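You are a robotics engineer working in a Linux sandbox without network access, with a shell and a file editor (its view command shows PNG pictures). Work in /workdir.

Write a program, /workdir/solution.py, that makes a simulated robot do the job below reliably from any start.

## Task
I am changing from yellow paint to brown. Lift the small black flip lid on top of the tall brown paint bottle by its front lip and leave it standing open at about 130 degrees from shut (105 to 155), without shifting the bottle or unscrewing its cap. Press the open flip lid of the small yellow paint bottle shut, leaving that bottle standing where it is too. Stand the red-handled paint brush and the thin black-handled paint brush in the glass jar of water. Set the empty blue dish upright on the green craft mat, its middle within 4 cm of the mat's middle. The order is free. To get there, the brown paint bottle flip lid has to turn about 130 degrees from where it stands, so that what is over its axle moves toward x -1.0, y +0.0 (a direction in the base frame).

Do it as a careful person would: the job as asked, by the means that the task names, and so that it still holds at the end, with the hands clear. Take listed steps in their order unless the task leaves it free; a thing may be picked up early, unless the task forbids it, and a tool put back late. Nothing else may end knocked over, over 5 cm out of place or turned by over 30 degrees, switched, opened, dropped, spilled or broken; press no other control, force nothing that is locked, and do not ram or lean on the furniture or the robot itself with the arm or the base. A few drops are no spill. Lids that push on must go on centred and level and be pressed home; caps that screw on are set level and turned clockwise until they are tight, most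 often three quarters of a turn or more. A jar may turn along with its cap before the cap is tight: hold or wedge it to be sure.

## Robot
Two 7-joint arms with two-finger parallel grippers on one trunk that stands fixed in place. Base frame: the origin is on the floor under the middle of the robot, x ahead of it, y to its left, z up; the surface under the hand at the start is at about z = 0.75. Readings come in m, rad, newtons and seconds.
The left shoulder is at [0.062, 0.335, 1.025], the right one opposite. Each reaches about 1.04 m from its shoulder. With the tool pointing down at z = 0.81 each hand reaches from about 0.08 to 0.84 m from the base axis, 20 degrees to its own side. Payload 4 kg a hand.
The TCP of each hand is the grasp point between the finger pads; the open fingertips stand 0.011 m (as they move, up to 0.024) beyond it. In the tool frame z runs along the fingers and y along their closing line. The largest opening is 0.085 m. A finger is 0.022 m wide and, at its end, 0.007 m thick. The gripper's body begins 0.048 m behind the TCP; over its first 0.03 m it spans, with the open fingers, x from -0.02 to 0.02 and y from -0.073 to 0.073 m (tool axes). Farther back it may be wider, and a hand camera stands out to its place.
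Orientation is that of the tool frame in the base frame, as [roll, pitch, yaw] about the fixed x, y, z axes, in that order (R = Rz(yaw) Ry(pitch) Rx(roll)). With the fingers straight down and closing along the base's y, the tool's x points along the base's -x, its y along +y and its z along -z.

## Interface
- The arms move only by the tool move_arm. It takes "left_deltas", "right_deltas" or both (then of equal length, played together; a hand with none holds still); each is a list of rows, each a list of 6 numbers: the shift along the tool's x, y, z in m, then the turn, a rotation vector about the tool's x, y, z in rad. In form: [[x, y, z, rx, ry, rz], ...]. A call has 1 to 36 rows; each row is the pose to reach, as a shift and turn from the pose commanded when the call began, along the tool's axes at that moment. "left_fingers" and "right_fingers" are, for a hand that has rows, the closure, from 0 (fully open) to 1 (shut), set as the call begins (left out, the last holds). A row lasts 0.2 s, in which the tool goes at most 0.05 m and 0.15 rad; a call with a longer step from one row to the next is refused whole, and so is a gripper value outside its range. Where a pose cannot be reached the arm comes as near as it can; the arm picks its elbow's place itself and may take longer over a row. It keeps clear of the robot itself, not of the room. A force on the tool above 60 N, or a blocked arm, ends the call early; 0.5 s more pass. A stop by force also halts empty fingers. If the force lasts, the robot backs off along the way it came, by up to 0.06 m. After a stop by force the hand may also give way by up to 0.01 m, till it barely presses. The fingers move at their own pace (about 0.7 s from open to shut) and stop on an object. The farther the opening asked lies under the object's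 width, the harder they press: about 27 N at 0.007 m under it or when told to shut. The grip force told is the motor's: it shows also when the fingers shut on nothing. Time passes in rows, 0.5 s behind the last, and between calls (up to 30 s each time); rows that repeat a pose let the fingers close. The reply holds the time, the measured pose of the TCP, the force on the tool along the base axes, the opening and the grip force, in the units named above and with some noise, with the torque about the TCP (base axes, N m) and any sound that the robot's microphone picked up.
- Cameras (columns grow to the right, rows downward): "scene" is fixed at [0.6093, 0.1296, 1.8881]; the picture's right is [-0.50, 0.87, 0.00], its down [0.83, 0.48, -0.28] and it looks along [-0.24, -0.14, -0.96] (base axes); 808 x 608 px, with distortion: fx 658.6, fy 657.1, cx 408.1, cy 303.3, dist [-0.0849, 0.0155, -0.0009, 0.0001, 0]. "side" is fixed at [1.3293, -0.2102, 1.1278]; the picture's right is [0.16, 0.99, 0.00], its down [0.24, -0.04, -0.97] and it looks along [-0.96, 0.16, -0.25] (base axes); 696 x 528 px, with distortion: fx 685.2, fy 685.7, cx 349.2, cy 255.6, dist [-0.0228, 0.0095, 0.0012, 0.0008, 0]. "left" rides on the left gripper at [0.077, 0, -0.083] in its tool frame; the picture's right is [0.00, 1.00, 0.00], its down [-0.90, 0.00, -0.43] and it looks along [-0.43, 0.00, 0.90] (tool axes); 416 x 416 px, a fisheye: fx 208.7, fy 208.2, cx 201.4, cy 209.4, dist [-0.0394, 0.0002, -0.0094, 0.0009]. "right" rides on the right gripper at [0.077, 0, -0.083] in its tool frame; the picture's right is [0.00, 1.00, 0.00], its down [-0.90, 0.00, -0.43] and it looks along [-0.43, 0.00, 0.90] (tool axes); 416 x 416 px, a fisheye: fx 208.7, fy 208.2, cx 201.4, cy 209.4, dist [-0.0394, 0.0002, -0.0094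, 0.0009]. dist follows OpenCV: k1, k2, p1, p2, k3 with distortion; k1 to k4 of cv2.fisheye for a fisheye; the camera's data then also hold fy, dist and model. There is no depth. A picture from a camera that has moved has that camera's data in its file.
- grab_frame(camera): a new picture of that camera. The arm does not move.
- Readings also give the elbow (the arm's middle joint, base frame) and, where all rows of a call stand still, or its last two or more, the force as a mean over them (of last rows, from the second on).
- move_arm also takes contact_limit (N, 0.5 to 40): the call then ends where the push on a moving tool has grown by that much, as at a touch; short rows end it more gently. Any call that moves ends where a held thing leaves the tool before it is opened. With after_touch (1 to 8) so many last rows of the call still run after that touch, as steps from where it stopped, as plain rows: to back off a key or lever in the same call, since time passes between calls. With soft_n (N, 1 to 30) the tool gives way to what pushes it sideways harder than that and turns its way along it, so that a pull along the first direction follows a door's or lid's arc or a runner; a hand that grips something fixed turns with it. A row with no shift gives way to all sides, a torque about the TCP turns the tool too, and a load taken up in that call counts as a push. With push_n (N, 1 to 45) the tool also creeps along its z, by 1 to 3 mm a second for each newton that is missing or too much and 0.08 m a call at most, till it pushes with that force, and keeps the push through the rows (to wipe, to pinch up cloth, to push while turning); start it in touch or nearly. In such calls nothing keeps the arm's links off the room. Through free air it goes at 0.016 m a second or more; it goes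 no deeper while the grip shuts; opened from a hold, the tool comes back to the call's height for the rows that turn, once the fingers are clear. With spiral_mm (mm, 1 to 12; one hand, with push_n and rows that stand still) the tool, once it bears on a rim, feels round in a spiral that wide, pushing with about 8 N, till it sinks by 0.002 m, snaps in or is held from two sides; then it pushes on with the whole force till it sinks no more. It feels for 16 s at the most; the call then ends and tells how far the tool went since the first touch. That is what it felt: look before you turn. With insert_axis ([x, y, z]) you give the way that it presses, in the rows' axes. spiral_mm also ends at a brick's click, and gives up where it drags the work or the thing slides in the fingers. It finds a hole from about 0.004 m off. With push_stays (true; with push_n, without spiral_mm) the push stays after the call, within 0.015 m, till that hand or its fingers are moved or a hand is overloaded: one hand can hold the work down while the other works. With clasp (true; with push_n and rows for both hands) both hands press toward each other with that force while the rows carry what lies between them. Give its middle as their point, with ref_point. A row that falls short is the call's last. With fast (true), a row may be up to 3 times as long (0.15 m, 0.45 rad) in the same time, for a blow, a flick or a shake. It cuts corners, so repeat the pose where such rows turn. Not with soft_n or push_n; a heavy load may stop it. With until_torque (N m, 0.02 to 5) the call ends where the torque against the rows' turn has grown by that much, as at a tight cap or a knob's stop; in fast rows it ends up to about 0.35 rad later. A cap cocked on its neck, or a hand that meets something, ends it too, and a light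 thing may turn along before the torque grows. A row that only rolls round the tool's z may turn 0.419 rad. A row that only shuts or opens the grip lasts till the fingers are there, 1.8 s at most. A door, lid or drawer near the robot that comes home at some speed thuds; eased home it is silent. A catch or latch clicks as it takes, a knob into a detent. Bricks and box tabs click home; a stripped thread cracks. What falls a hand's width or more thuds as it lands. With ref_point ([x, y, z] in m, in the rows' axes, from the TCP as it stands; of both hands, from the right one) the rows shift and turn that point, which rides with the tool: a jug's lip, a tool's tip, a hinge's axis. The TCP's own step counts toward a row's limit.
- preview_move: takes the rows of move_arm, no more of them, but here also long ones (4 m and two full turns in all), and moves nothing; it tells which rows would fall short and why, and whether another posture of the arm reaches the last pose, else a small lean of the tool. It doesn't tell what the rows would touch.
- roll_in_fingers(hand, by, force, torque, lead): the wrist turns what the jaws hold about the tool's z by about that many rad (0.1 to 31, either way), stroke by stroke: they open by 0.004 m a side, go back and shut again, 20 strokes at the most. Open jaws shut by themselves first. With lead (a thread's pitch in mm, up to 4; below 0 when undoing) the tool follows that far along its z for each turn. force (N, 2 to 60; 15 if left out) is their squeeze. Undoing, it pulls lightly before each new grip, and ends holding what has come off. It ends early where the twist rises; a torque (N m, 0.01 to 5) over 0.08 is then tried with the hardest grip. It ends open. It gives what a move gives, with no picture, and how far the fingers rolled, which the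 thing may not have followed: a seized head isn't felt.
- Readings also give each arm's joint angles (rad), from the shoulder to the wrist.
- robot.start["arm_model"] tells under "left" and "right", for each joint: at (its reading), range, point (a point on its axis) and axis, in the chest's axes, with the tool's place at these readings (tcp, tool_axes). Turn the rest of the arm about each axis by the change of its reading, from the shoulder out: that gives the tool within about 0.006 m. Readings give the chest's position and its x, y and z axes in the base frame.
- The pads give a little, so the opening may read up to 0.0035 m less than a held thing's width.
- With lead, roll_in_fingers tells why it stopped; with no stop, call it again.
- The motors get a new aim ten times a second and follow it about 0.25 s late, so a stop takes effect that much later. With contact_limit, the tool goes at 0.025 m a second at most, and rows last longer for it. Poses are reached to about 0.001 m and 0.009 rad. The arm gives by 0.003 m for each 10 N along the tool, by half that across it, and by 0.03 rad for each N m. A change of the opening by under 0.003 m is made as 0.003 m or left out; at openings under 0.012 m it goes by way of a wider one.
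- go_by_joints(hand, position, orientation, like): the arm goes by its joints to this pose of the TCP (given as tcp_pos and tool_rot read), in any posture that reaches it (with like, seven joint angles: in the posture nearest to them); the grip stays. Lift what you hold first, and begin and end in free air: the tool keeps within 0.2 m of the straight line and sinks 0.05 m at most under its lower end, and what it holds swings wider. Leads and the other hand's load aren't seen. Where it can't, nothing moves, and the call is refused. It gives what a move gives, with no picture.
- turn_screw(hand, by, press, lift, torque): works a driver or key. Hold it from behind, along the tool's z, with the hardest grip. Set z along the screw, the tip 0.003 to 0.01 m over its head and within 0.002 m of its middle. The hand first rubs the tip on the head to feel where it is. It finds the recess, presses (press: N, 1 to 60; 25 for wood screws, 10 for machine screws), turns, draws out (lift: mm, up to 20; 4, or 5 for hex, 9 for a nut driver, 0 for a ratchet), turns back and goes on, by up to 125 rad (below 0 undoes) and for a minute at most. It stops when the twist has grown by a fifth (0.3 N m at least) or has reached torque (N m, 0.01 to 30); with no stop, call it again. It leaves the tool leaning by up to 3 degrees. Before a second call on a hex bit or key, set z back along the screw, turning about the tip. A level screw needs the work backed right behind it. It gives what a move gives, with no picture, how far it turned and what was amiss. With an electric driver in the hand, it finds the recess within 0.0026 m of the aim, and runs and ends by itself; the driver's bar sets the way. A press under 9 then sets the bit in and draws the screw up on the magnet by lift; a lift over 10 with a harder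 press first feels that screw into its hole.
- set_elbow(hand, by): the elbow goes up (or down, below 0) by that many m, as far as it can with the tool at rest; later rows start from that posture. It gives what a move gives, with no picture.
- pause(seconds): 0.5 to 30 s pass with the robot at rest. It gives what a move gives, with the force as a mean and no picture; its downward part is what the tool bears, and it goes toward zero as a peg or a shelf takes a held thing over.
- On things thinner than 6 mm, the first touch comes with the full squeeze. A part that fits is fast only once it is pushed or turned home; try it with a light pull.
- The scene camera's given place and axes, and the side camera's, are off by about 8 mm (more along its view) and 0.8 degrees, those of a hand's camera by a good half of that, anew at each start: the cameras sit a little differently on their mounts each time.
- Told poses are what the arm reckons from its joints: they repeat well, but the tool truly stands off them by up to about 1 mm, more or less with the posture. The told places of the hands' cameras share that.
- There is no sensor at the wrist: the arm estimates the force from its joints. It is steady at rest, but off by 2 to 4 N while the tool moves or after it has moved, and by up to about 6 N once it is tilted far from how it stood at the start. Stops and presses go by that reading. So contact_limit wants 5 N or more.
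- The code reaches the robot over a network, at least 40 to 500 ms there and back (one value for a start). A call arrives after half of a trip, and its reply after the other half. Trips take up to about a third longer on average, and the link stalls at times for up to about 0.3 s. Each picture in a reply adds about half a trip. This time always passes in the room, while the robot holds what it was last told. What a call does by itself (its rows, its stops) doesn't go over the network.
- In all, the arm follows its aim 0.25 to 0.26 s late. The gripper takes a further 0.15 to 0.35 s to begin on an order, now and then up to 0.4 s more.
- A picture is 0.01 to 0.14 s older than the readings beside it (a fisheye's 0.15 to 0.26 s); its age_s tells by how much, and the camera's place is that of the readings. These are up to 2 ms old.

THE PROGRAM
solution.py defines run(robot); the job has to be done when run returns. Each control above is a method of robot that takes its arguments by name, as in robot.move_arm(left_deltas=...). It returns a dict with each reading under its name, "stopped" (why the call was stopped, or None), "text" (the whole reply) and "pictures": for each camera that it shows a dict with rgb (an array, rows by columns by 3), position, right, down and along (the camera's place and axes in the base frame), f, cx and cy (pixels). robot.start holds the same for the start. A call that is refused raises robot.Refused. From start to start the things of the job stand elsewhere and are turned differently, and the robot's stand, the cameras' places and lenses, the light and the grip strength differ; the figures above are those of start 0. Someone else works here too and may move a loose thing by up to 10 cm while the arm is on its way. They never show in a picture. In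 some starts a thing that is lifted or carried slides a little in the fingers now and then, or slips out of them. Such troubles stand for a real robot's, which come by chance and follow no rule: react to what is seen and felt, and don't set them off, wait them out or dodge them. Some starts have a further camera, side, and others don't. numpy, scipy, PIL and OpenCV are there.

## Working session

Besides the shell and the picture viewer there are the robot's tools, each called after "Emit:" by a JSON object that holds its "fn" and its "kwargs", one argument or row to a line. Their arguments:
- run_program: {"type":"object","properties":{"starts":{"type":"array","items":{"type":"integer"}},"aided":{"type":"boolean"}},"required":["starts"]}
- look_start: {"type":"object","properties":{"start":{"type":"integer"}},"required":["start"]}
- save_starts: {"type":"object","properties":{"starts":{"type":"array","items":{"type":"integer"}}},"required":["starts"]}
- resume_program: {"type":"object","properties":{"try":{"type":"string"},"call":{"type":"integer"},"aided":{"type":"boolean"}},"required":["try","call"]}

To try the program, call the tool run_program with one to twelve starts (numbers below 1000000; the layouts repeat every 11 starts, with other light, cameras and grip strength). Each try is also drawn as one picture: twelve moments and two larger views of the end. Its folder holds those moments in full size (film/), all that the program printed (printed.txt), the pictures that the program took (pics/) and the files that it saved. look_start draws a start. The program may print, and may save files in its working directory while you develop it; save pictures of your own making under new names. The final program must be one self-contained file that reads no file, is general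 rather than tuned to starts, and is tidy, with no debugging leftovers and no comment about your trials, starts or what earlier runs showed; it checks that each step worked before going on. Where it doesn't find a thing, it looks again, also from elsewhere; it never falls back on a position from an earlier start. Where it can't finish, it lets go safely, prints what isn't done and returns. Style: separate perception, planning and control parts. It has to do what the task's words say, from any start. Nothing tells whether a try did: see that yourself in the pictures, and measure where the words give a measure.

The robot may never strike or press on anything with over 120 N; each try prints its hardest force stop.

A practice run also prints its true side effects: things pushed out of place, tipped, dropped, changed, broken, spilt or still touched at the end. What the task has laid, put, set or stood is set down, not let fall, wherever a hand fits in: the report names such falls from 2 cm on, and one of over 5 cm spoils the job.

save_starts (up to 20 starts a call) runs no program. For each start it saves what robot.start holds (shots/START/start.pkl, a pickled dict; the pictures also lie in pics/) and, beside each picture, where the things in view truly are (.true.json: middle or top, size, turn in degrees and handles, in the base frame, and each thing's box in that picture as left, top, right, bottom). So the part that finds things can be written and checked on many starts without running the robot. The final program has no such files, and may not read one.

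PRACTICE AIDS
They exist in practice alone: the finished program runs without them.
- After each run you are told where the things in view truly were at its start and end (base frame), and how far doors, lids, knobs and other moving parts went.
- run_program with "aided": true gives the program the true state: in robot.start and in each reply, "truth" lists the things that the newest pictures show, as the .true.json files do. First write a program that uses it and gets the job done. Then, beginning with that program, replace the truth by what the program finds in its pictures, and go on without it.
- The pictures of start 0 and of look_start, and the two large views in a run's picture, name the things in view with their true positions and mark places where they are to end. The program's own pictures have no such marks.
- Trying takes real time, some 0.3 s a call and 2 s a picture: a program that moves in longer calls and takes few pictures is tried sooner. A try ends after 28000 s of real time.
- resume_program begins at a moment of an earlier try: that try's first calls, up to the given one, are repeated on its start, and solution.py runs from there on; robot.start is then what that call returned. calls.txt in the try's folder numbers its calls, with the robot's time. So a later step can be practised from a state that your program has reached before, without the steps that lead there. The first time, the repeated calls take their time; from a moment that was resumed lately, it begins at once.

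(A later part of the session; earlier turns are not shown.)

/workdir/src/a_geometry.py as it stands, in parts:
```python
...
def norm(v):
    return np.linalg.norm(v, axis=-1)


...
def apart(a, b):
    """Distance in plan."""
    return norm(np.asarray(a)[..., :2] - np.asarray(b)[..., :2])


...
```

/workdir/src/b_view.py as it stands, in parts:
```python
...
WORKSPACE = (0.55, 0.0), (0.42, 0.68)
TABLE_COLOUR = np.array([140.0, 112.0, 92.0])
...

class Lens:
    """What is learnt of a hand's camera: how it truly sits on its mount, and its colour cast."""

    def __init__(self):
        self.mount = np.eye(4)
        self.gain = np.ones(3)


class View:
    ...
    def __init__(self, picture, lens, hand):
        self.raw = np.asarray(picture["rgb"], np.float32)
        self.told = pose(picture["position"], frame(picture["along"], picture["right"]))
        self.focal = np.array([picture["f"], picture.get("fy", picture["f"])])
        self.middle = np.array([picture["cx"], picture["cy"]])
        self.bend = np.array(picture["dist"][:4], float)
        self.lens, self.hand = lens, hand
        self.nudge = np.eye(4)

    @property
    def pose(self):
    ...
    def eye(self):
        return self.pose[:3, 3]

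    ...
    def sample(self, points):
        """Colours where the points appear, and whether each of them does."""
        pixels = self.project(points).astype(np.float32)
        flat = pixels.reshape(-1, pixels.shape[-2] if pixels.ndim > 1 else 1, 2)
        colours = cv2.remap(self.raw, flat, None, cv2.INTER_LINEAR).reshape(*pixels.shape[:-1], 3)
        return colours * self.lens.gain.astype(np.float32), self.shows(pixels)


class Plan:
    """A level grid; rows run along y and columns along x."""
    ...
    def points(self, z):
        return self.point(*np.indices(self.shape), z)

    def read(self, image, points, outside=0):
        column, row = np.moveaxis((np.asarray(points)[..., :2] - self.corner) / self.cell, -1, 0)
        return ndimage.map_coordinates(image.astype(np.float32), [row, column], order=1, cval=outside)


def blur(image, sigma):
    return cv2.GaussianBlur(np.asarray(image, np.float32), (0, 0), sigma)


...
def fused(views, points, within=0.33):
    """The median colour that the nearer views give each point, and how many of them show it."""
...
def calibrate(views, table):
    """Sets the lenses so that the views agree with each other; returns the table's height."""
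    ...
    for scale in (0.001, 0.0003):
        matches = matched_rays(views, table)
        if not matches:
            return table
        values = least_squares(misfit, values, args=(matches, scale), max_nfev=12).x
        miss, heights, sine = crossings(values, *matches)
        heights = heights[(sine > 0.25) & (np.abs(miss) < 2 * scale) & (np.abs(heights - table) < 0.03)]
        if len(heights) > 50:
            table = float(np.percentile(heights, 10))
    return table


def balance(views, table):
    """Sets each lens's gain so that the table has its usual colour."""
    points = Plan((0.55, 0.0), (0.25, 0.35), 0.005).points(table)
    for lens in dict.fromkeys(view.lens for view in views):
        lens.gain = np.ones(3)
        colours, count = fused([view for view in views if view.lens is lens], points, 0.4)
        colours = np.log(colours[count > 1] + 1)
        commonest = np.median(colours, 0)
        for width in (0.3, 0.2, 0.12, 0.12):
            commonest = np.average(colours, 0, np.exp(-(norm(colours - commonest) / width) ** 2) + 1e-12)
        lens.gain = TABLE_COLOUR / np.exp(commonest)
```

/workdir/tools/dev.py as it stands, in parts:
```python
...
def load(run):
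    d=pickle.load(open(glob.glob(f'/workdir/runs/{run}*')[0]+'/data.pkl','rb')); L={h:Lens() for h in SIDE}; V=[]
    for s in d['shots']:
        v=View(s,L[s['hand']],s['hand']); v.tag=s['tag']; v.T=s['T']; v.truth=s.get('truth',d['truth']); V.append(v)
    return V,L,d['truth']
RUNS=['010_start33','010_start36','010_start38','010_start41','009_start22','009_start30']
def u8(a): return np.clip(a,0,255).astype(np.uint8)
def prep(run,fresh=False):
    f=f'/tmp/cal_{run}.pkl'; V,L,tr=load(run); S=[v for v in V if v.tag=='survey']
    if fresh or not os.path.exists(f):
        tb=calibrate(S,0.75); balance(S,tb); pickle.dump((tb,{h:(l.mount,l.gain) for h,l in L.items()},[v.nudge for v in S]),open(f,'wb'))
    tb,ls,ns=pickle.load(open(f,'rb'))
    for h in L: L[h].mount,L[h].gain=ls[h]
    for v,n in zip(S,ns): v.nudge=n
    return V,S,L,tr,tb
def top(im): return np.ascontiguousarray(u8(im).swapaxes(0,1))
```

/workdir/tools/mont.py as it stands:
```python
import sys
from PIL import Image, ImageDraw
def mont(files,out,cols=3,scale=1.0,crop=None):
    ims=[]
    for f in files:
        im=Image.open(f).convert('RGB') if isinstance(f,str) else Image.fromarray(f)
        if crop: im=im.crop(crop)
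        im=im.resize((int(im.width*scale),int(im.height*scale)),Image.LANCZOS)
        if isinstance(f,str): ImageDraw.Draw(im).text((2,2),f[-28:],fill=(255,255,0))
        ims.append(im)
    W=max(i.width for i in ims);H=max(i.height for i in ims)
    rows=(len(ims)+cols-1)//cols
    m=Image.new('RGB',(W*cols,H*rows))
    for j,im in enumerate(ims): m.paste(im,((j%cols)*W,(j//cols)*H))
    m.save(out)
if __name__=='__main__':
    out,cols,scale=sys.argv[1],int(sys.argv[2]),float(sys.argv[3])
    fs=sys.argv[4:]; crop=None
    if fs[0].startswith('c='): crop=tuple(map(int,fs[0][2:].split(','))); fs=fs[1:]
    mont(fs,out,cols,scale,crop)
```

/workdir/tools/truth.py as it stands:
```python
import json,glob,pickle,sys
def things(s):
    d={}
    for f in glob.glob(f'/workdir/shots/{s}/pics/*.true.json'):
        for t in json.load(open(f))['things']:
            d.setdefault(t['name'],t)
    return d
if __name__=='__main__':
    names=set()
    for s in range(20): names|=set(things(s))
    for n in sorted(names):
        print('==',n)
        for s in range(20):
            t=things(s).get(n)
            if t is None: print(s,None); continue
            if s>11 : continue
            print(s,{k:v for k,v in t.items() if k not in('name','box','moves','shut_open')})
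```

View /workdir/view/m.png

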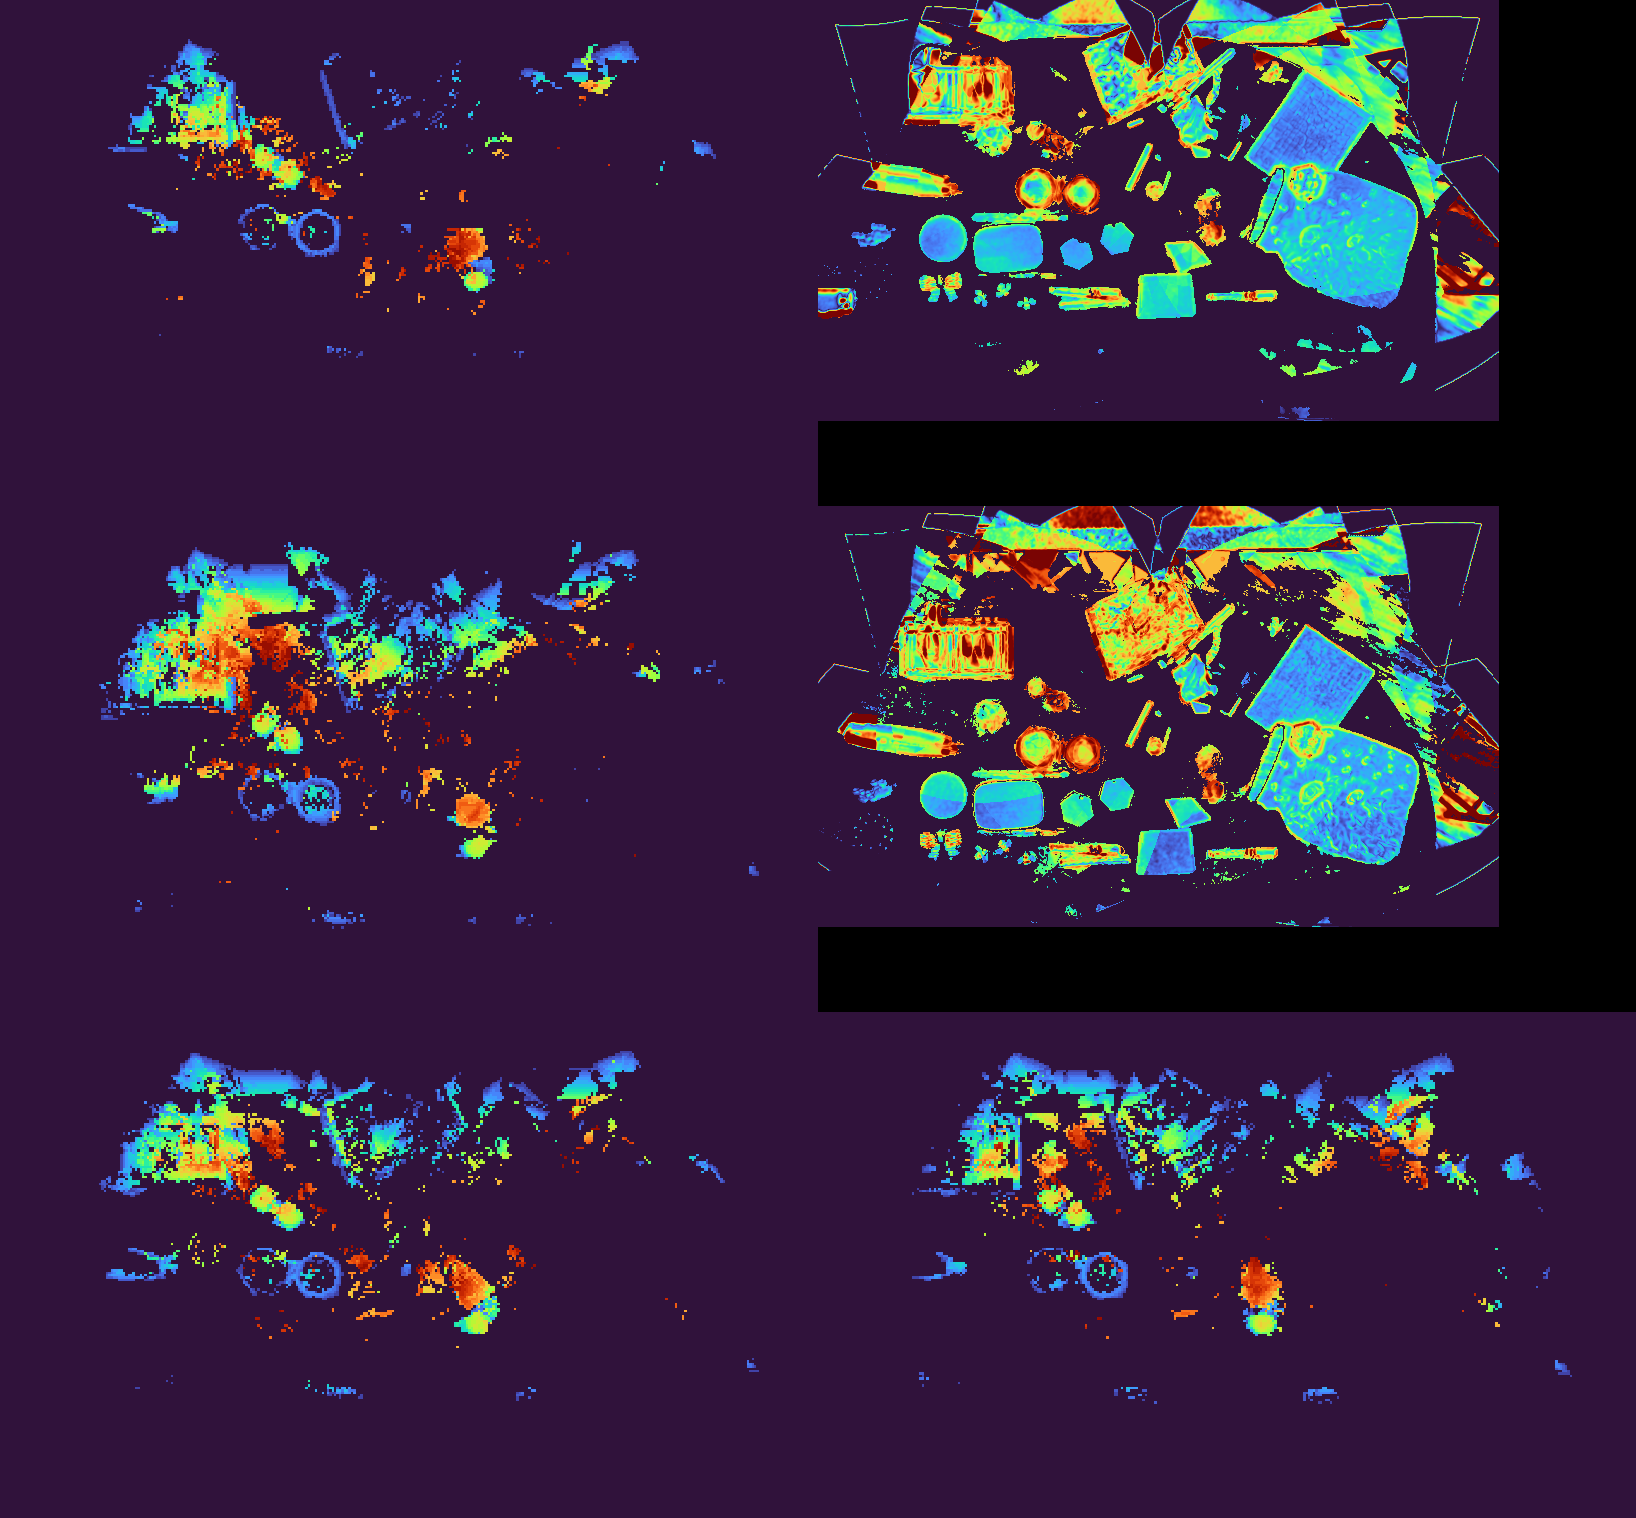

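```bash
cd /workdir; python3 - <<'E'
s=open('src/b_view.py').read()
s=s[:s.index('def balance')]
s=s.replace('''class Lens:
    """What is learnt of a hand's camera: how it truly sits on its mount, and its colour cast."""

    def __init__(self):
        self.mount = np.eye(4)
        self.gain = np.ones(3)
''','''class Lens:
    """How a hand's camera truly sits on its mount."""

    def __init__(self):
        self.mount = np.eye(4)
''').replace('''        self.nudge = np.eye(4)
''','''        self.nudge = np.eye(4)
        self.gain = np.ones(3, np.float32)
''').replace("colours * self.lens.gain.astype(np.float32)","colours * self.gain").replace("np.percentile(heights, 10)","np.percentile(heights, 6)")
s+='''def foreign(colours):
    """How far colours are from the table's, in light or shade; below 1 passes for table."""
    ratio = np.log((colours + 8) / (TABLE_COLOUR + 8)).astype(np.float32)
    light = ratio.mean(-1)
    return np.maximum(norm(ratio - light[..., None]) / 0.09, np.maximum(light / 0.25, -light / 0.5))


def commonest(values):
    """The densest spot among rows of log colours."""
    peak = np.median(values, 0)
    for width in (0.3, 0.2, 0.12, 0.12):
        peak = np.average(values, 0, np.exp(-(norm(values - peak) / width) ** 2) + 1e-12)
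    return peak


class Mosaic:
    """The table from above, fused from the survey's views, with the table at its usual colour."""

    def __init__(self, views, table):
        self.table = table
        self.plan = Plan(WORKSPACE[0], np.add(WORKSPACE[1], 0.1), 0.002)
        self.floor = self.plan.points(table + 0.002)
        middle = Plan(WORKSPACE[0], (0.25, 0.35), 0.005).points(table)
        for lens in dict.fromkeys(view.lens for view in views):
            own = [view for view in views if view.lens is lens]
            colours, count = fused(own, middle, 0.4)
            gain = TABLE_COLOUR / np.exp(commonest(np.log(colours[count > 1] + 1)))
            for view in own:
                view.gain = (view.gain * gain).astype(np.float32)
        for _ in range(2):
            self.colours, self.count = fused(views, self.floor, 0.4)
            for view in views:
                self.match(view)

    def match(self, view):
        """Sets a view's gain so that it agrees with the mosaic."""
        floor = self.floor[::2, ::2]
        colours, seen = view.sample(floor)
        seen &= (self.count[::2, ::2] > 2) & (apart(floor, view.eye) < 2 * (view.eye[2] - self.table))
        if seen.sum() > 200:
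            ratio = np.log((self.colours[::2, ::2][seen] + 1) / (colours[seen] + 1))
            view.gain = (view.gain * np.exp(commonest(ratio))).astype(np.float32)


'''
open('src/b_view.py','w').write(s)
s=open('tools/dev.py').read()
s=s[:s.index('def prep')]+'''def prep(run,fresh=False):
    f=f'/tmp/cal2_{run}.pkl'; V,L,tr=load(run); S=[v for v in V if v.tag=='survey']
    if fresh or not os.path.exists(f):
        tb=calibrate(S,0.75); M=Mosaic(S,tb)
        for v in V: M.match(v)
        pickle.dump((tb,{h:l.mount for h,l in L.items()},[(v.nudge,v.gain) for v in V],M.colours,M.count),open(f,'wb'))
    tb,ls,ns,col,cnt=pickle.load(open(f,'rb'))
    for h in L: L[h].mount=ls[h]
    for v,n in zip(V,ns): v.nudge,v.gain=n
    M=Mosaic.__new__(Mosaic); M.table=tb; M.plan=Plan(WORKSPACE[0], np.add(WORKSPACE[1], 0.1), 0.002); M.floor=M.plan.points(tb+0.002); M.colours,M.count=col,cnt
    return V,S,M,tr,tb
def top(im): return np.ascontiguousarray(u8(im).swapaxes(0,1))
def cm(a): return top(cv2.applyColorMap(u8(a*255),cv2.COLORMAP_TURBO)[...,::-1])
'''
open('tools/dev.py','w').write(s)
E
cat > /tmp/t.py <<'E'
exec(open('/workdir/tools/dev.py').read())
def relief(views, M):
    table=M.table; lf=np.log(M.colours+20); diffs=[];seens=[];fo=[]
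    for v in views:
        c,seen=v.sample(M.floor); diffs.append(np.minimum(norm(blur(np.log(c+20)-lf,0.8))/0.3,1)); seens.append(seen&(apart(M.floor,v.eye)<0.55)); fo.append(foreign(c))
    diffs,seens,fo=np.array(diffs),np.array(seens),np.array(fo)
    near=seens&np.array([apart(M.floor,v.eye)<0.4 for v in views])
    odd=blur((diffs*near).sum(0)/np.maximum(near.sum(0),1),2)
    fg=np.clip(np.maximum((diffs-0.5)/0.4,(odd-0.42)/0.12*(foreign(M.colours)>1)),0,1)*np.clip((fo-0.6)/0.4,0,1)
    plan = Plan(*WORKSPACE, 0.004); levels = np.arange(0.006, 0.18, 0.006); vol=[]
    for level in levels:
        P=plan.points(table+level); tot=0;n=0
        for v,d,s in zip(views,fg,seens):
            hit=v.eye+(P-v.eye)*((v.eye[2]-table-0.002)/(v.eye[2]-table-level))
            m=((hit[...,:2]-M.plan.corner)/M.plan.cell).astype(np.float32)
            tot=tot+cv2.remap((d*s).astype(np.float32),m,None,cv2.INTER_LINEAR); n=n+cv2.remap(s.astype(np.float32),m,None,cv2.INTER_LINEAR)
        vol.append(tot/np.maximum(n,3))
    return levels,np.array(vol),odd
ims=[]
for run in RUNS[:4]:
    V,S,M,tr,tb=prep(run); t0=time.time(); levels,vol,odd=relief(S,M); print(tb,time.time()-t0,[round(float(v.gain[1]),2) for v in V])
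    pickle.dump((levels,vol),open(f'/tmp/vol_{run}.pkl','wb'))
    cs=np.cumsum(vol-0.75,0); H=np.where(cs.max(0)>0.3,levels[cs.argmax(0)],0)
    ims.append(cv2.resize(cm(H/0.18),None,fx=2.2,fy=2.2,interpolation=0))
    if run in RUNS[:2]: ims.append(cm(odd)[50:-50,50:-50])
mont(ims,'view/m.png',2)
E
python3 /tmp/t.py
```

```text
0.7511873325656816 3.3935141563415527 [0.96, 0.99, 0.95, 1.03, 1.05, 1.0, 1.02, 0.97, 1.01, 1.07, 1.02, 1.0, 0.96, 0.89, 0.92, 0.88, 0.89, 0.86, 0.85, 0.93, 0.92, 1.02, 0.89, 0.91, 0.95, 0.88, 0.95, 0.92, 0.93, 0.96, 0.93]
0.7495500510631319 3.157567024230957 [1.03, 1.11, 1.11, 1.05, 1.0, 1.08, 1.03, 1.05, 1.07, 1.13, 1.15, 1.0, 1.33, 1.18, 1.07, 1.19, 1.19, 1.18, 1.22, 1.2, 1.27, 1.1, 1.17, 1.15, 1.23, 1.26, 1.26, 1.3, 1.14, 1.29, 1.12]
0.7505380691349127 3.347111463546753 [1.11, 0.98, 0.98, 1.01, 0.98, 0.98, 1.02, 1.06, 1.08, 1.14, 1.07, 1.02, 1.16, 1.09, 1.14, 1.11, 0.96, 1.11, 1.16, 1.04, 1.15, 1.03, 1.08, 1.14, 1.03, 1.04, 1.07, 1.05, 1.12, 1.2, 1.06]
0.7499115979507731 3.461796760559082 [1.29, 1.27, 1.21, 1.16, 1.23, 1.25, 1.3, 1.31, 1.16, 1.26, 1.23, 1.11, 1.05, 1.07, 1.09, 1.11, 1.02, 1.02, 1.09, 1.06, 1.05, 1.13, 1.13, 1.17, 1.07, 1.05, 1.11, 1.17, 1.15, 1.03, 1.09]
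```

View /workdir/view/m.png

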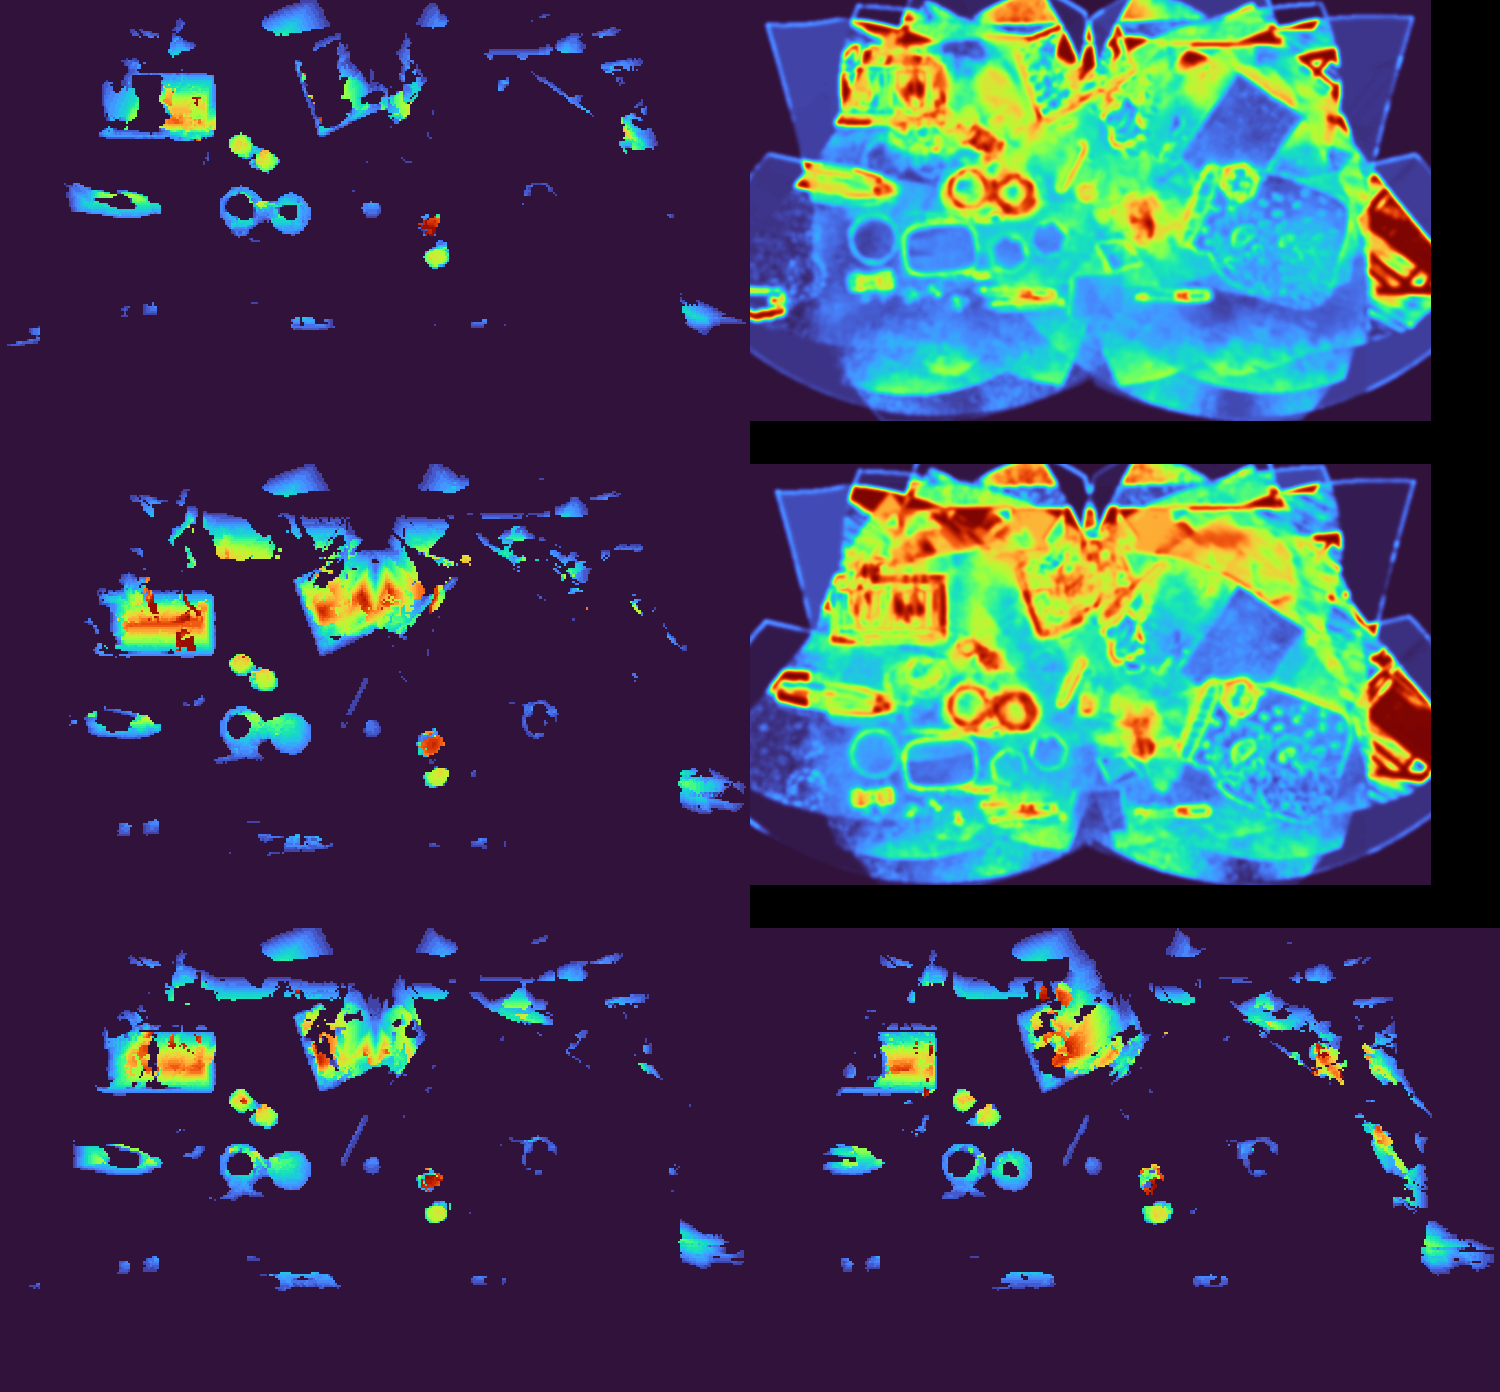

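```bash
cd /workdir; cat > /tmp/t.py <<'E'
exec(open('/workdir/tools/dev.py').read())
pts=dict(dish=(0.505,-0.245,0.76),dishrim=(0.535,-0.245,0.778),teal=(0.605,-0.43,.752),paper=(0.72,0.01,.751),mat=(0.403,0.301,.752),red=(0.564,-0.27,.757),redend=(0.564,-0.34,.755),rfer=(0.564,-0.215,.755),rbr=(0.564,-0.19,.754),black=(0.679,-0.27,.756),blackend=(0.680,-0.34,.754),bfer=(0.678,-0.22,.755),bbr=(0.678,-0.197,.754),marker=(0.74,-0.15,.76),ycap=(0.42,-0.2,.842),ysh=(0.433,-0.2,.825),bcap=(0.537,0.101,.901),bsh=(0.537,0.081,.878),plaque=(0.625,-0.3,.756),pink=(0.51,-0.006,.76),gun=(0.27,-0.02,.85))
D=[]
for run in RUNS:
    V,S,M,tr,tb=prep(run); off=np.array(tr['flat paint brush']['centre'])-[0.564,-0.275,0.754]; off[2]=0
    D.append({k:fused(S,(np.array(p)+off)[None,None])[0][0,0].round().astype(int).tolist() for k,p in pts.items()})
for k in pts: print(k.ljust(9),*[d[k] for d in D])
ims=[]
for run in RUNS[:4]:
    V,S,M,tr,tb=prep(run); v=[v for v in V if 'low' in v.tag][0]; c=np.array(tr['round paint brush']['centre'])
    ims.append(top(v.sample(Plan(c,(0.018,0.105),0.00025).points(0.754))[0]*1.2))
    v=[v for v in V if 'low' in v.tag][1]; c=np.array(tr['flat paint brush']['centre'])
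    ims.append(top(v.sample(Plan(c,(0.018,0.105),0.00025).points(0.755))[0]*1.2))
mont(ims,'view/m.png',2)
E
python3 /tmp/t.py
```

```text
dish      [89, 103, 131] [93, 107, 135] [88, 102, 129] [95, 109, 135] [98, 116, 148] [80, 93, 118]
dishrim   [101, 120, 148] [108, 130, 164] [92, 110, 139] [108, 126, 156] [104, 126, 161] [89, 107, 139]
teal      [138, 177, 182] [144, 189, 197] [138, 182, 191] [137, 180, 189] [138, 183, 187] [125, 166, 173]
paper     [130, 162, 180] [127, 162, 184] [129, 164, 184] [130, 166, 190] [125, 158, 175] [137, 167, 185]
mat       [65, 133, 118] [65, 134, 118] [66, 134, 118] [59, 132, 113] [64, 135, 119] [61, 129, 114]
red       [151, 67, 65] [173, 71, 69] [155, 66, 62] [160, 65, 61] [181, 75, 72] [147, 62, 59]
redend    [147, 64, 49] [162, 73, 64] [140, 64, 54] [151, 61, 51] [156, 59, 52] [121, 49, 43]
rfer      [175, 165, 163] [198, 190, 190] [180, 173, 172] [182, 173, 169] [201, 188, 178] [177, 168, 162]
rbr       [203, 173, 135] [206, 178, 139] [204, 176, 136] [209, 182, 144] [226, 193, 153] [198, 169, 132]
black     [72, 66, 64] [67, 64, 62] [72, 68, 65] [71, 64, 64] [88, 80, 80] [69, 63, 62]
blackend  [84, 68, 51] [71, 56, 45] [81, 63, 49] [85, 69, 53] [103, 83, 72] [69, 56, 49]
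bfer      [168, 157, 152] [156, 144, 142] [156, 143, 136] [187, 180, 177] [231, 217, 211] [175, 165, 161]
bbr       [184, 154, 116] [184, 153, 114] [165, 136, 99] [184, 154, 119] [219, 185, 141] [180, 152, 118]
marker    [86, 78, 83] [97, 92, 101] [83, 75, 80] [100, 94, 103] [136, 118, 116] [102, 92, 94]
ycap      [27, 25, 26] [29, 26, 28] [32, 28, 29] [30, 27, 29] [32, 31, 32] [28, 25, 25]
ysh       [198, 148, 75] [163, 126, 81] [197, 149, 81] [186, 146, 84] [208, 158, 93] [172, 132, 77]
bcap      [59, 55, 57] [46, 40, 41] [53, 49, 47] [75, 71, 69] [40, 36, 35] [56, 51, 50]
bsh       [190, 154, 146] [198, 155, 144] [196, 155, 146] [181, 141, 132] [189, 145, 133] [178, 140, 131]
plaque    [216, 183, 144] [236, 197, 154] [225, 188, 150] [227, 192, 152] [240, 198, 156] [200, 168, 134]
pink      [111, 39, 60] [123, 37, 67] [116, 34, 60] [105, 29, 54] [85, 17, 42] [101, 32, 58]
gun       [140, 112, 92] [64, 37, 57] [66, 41, 61] [63, 38, 58] [62, 41, 62] [64, 40, 60]
```

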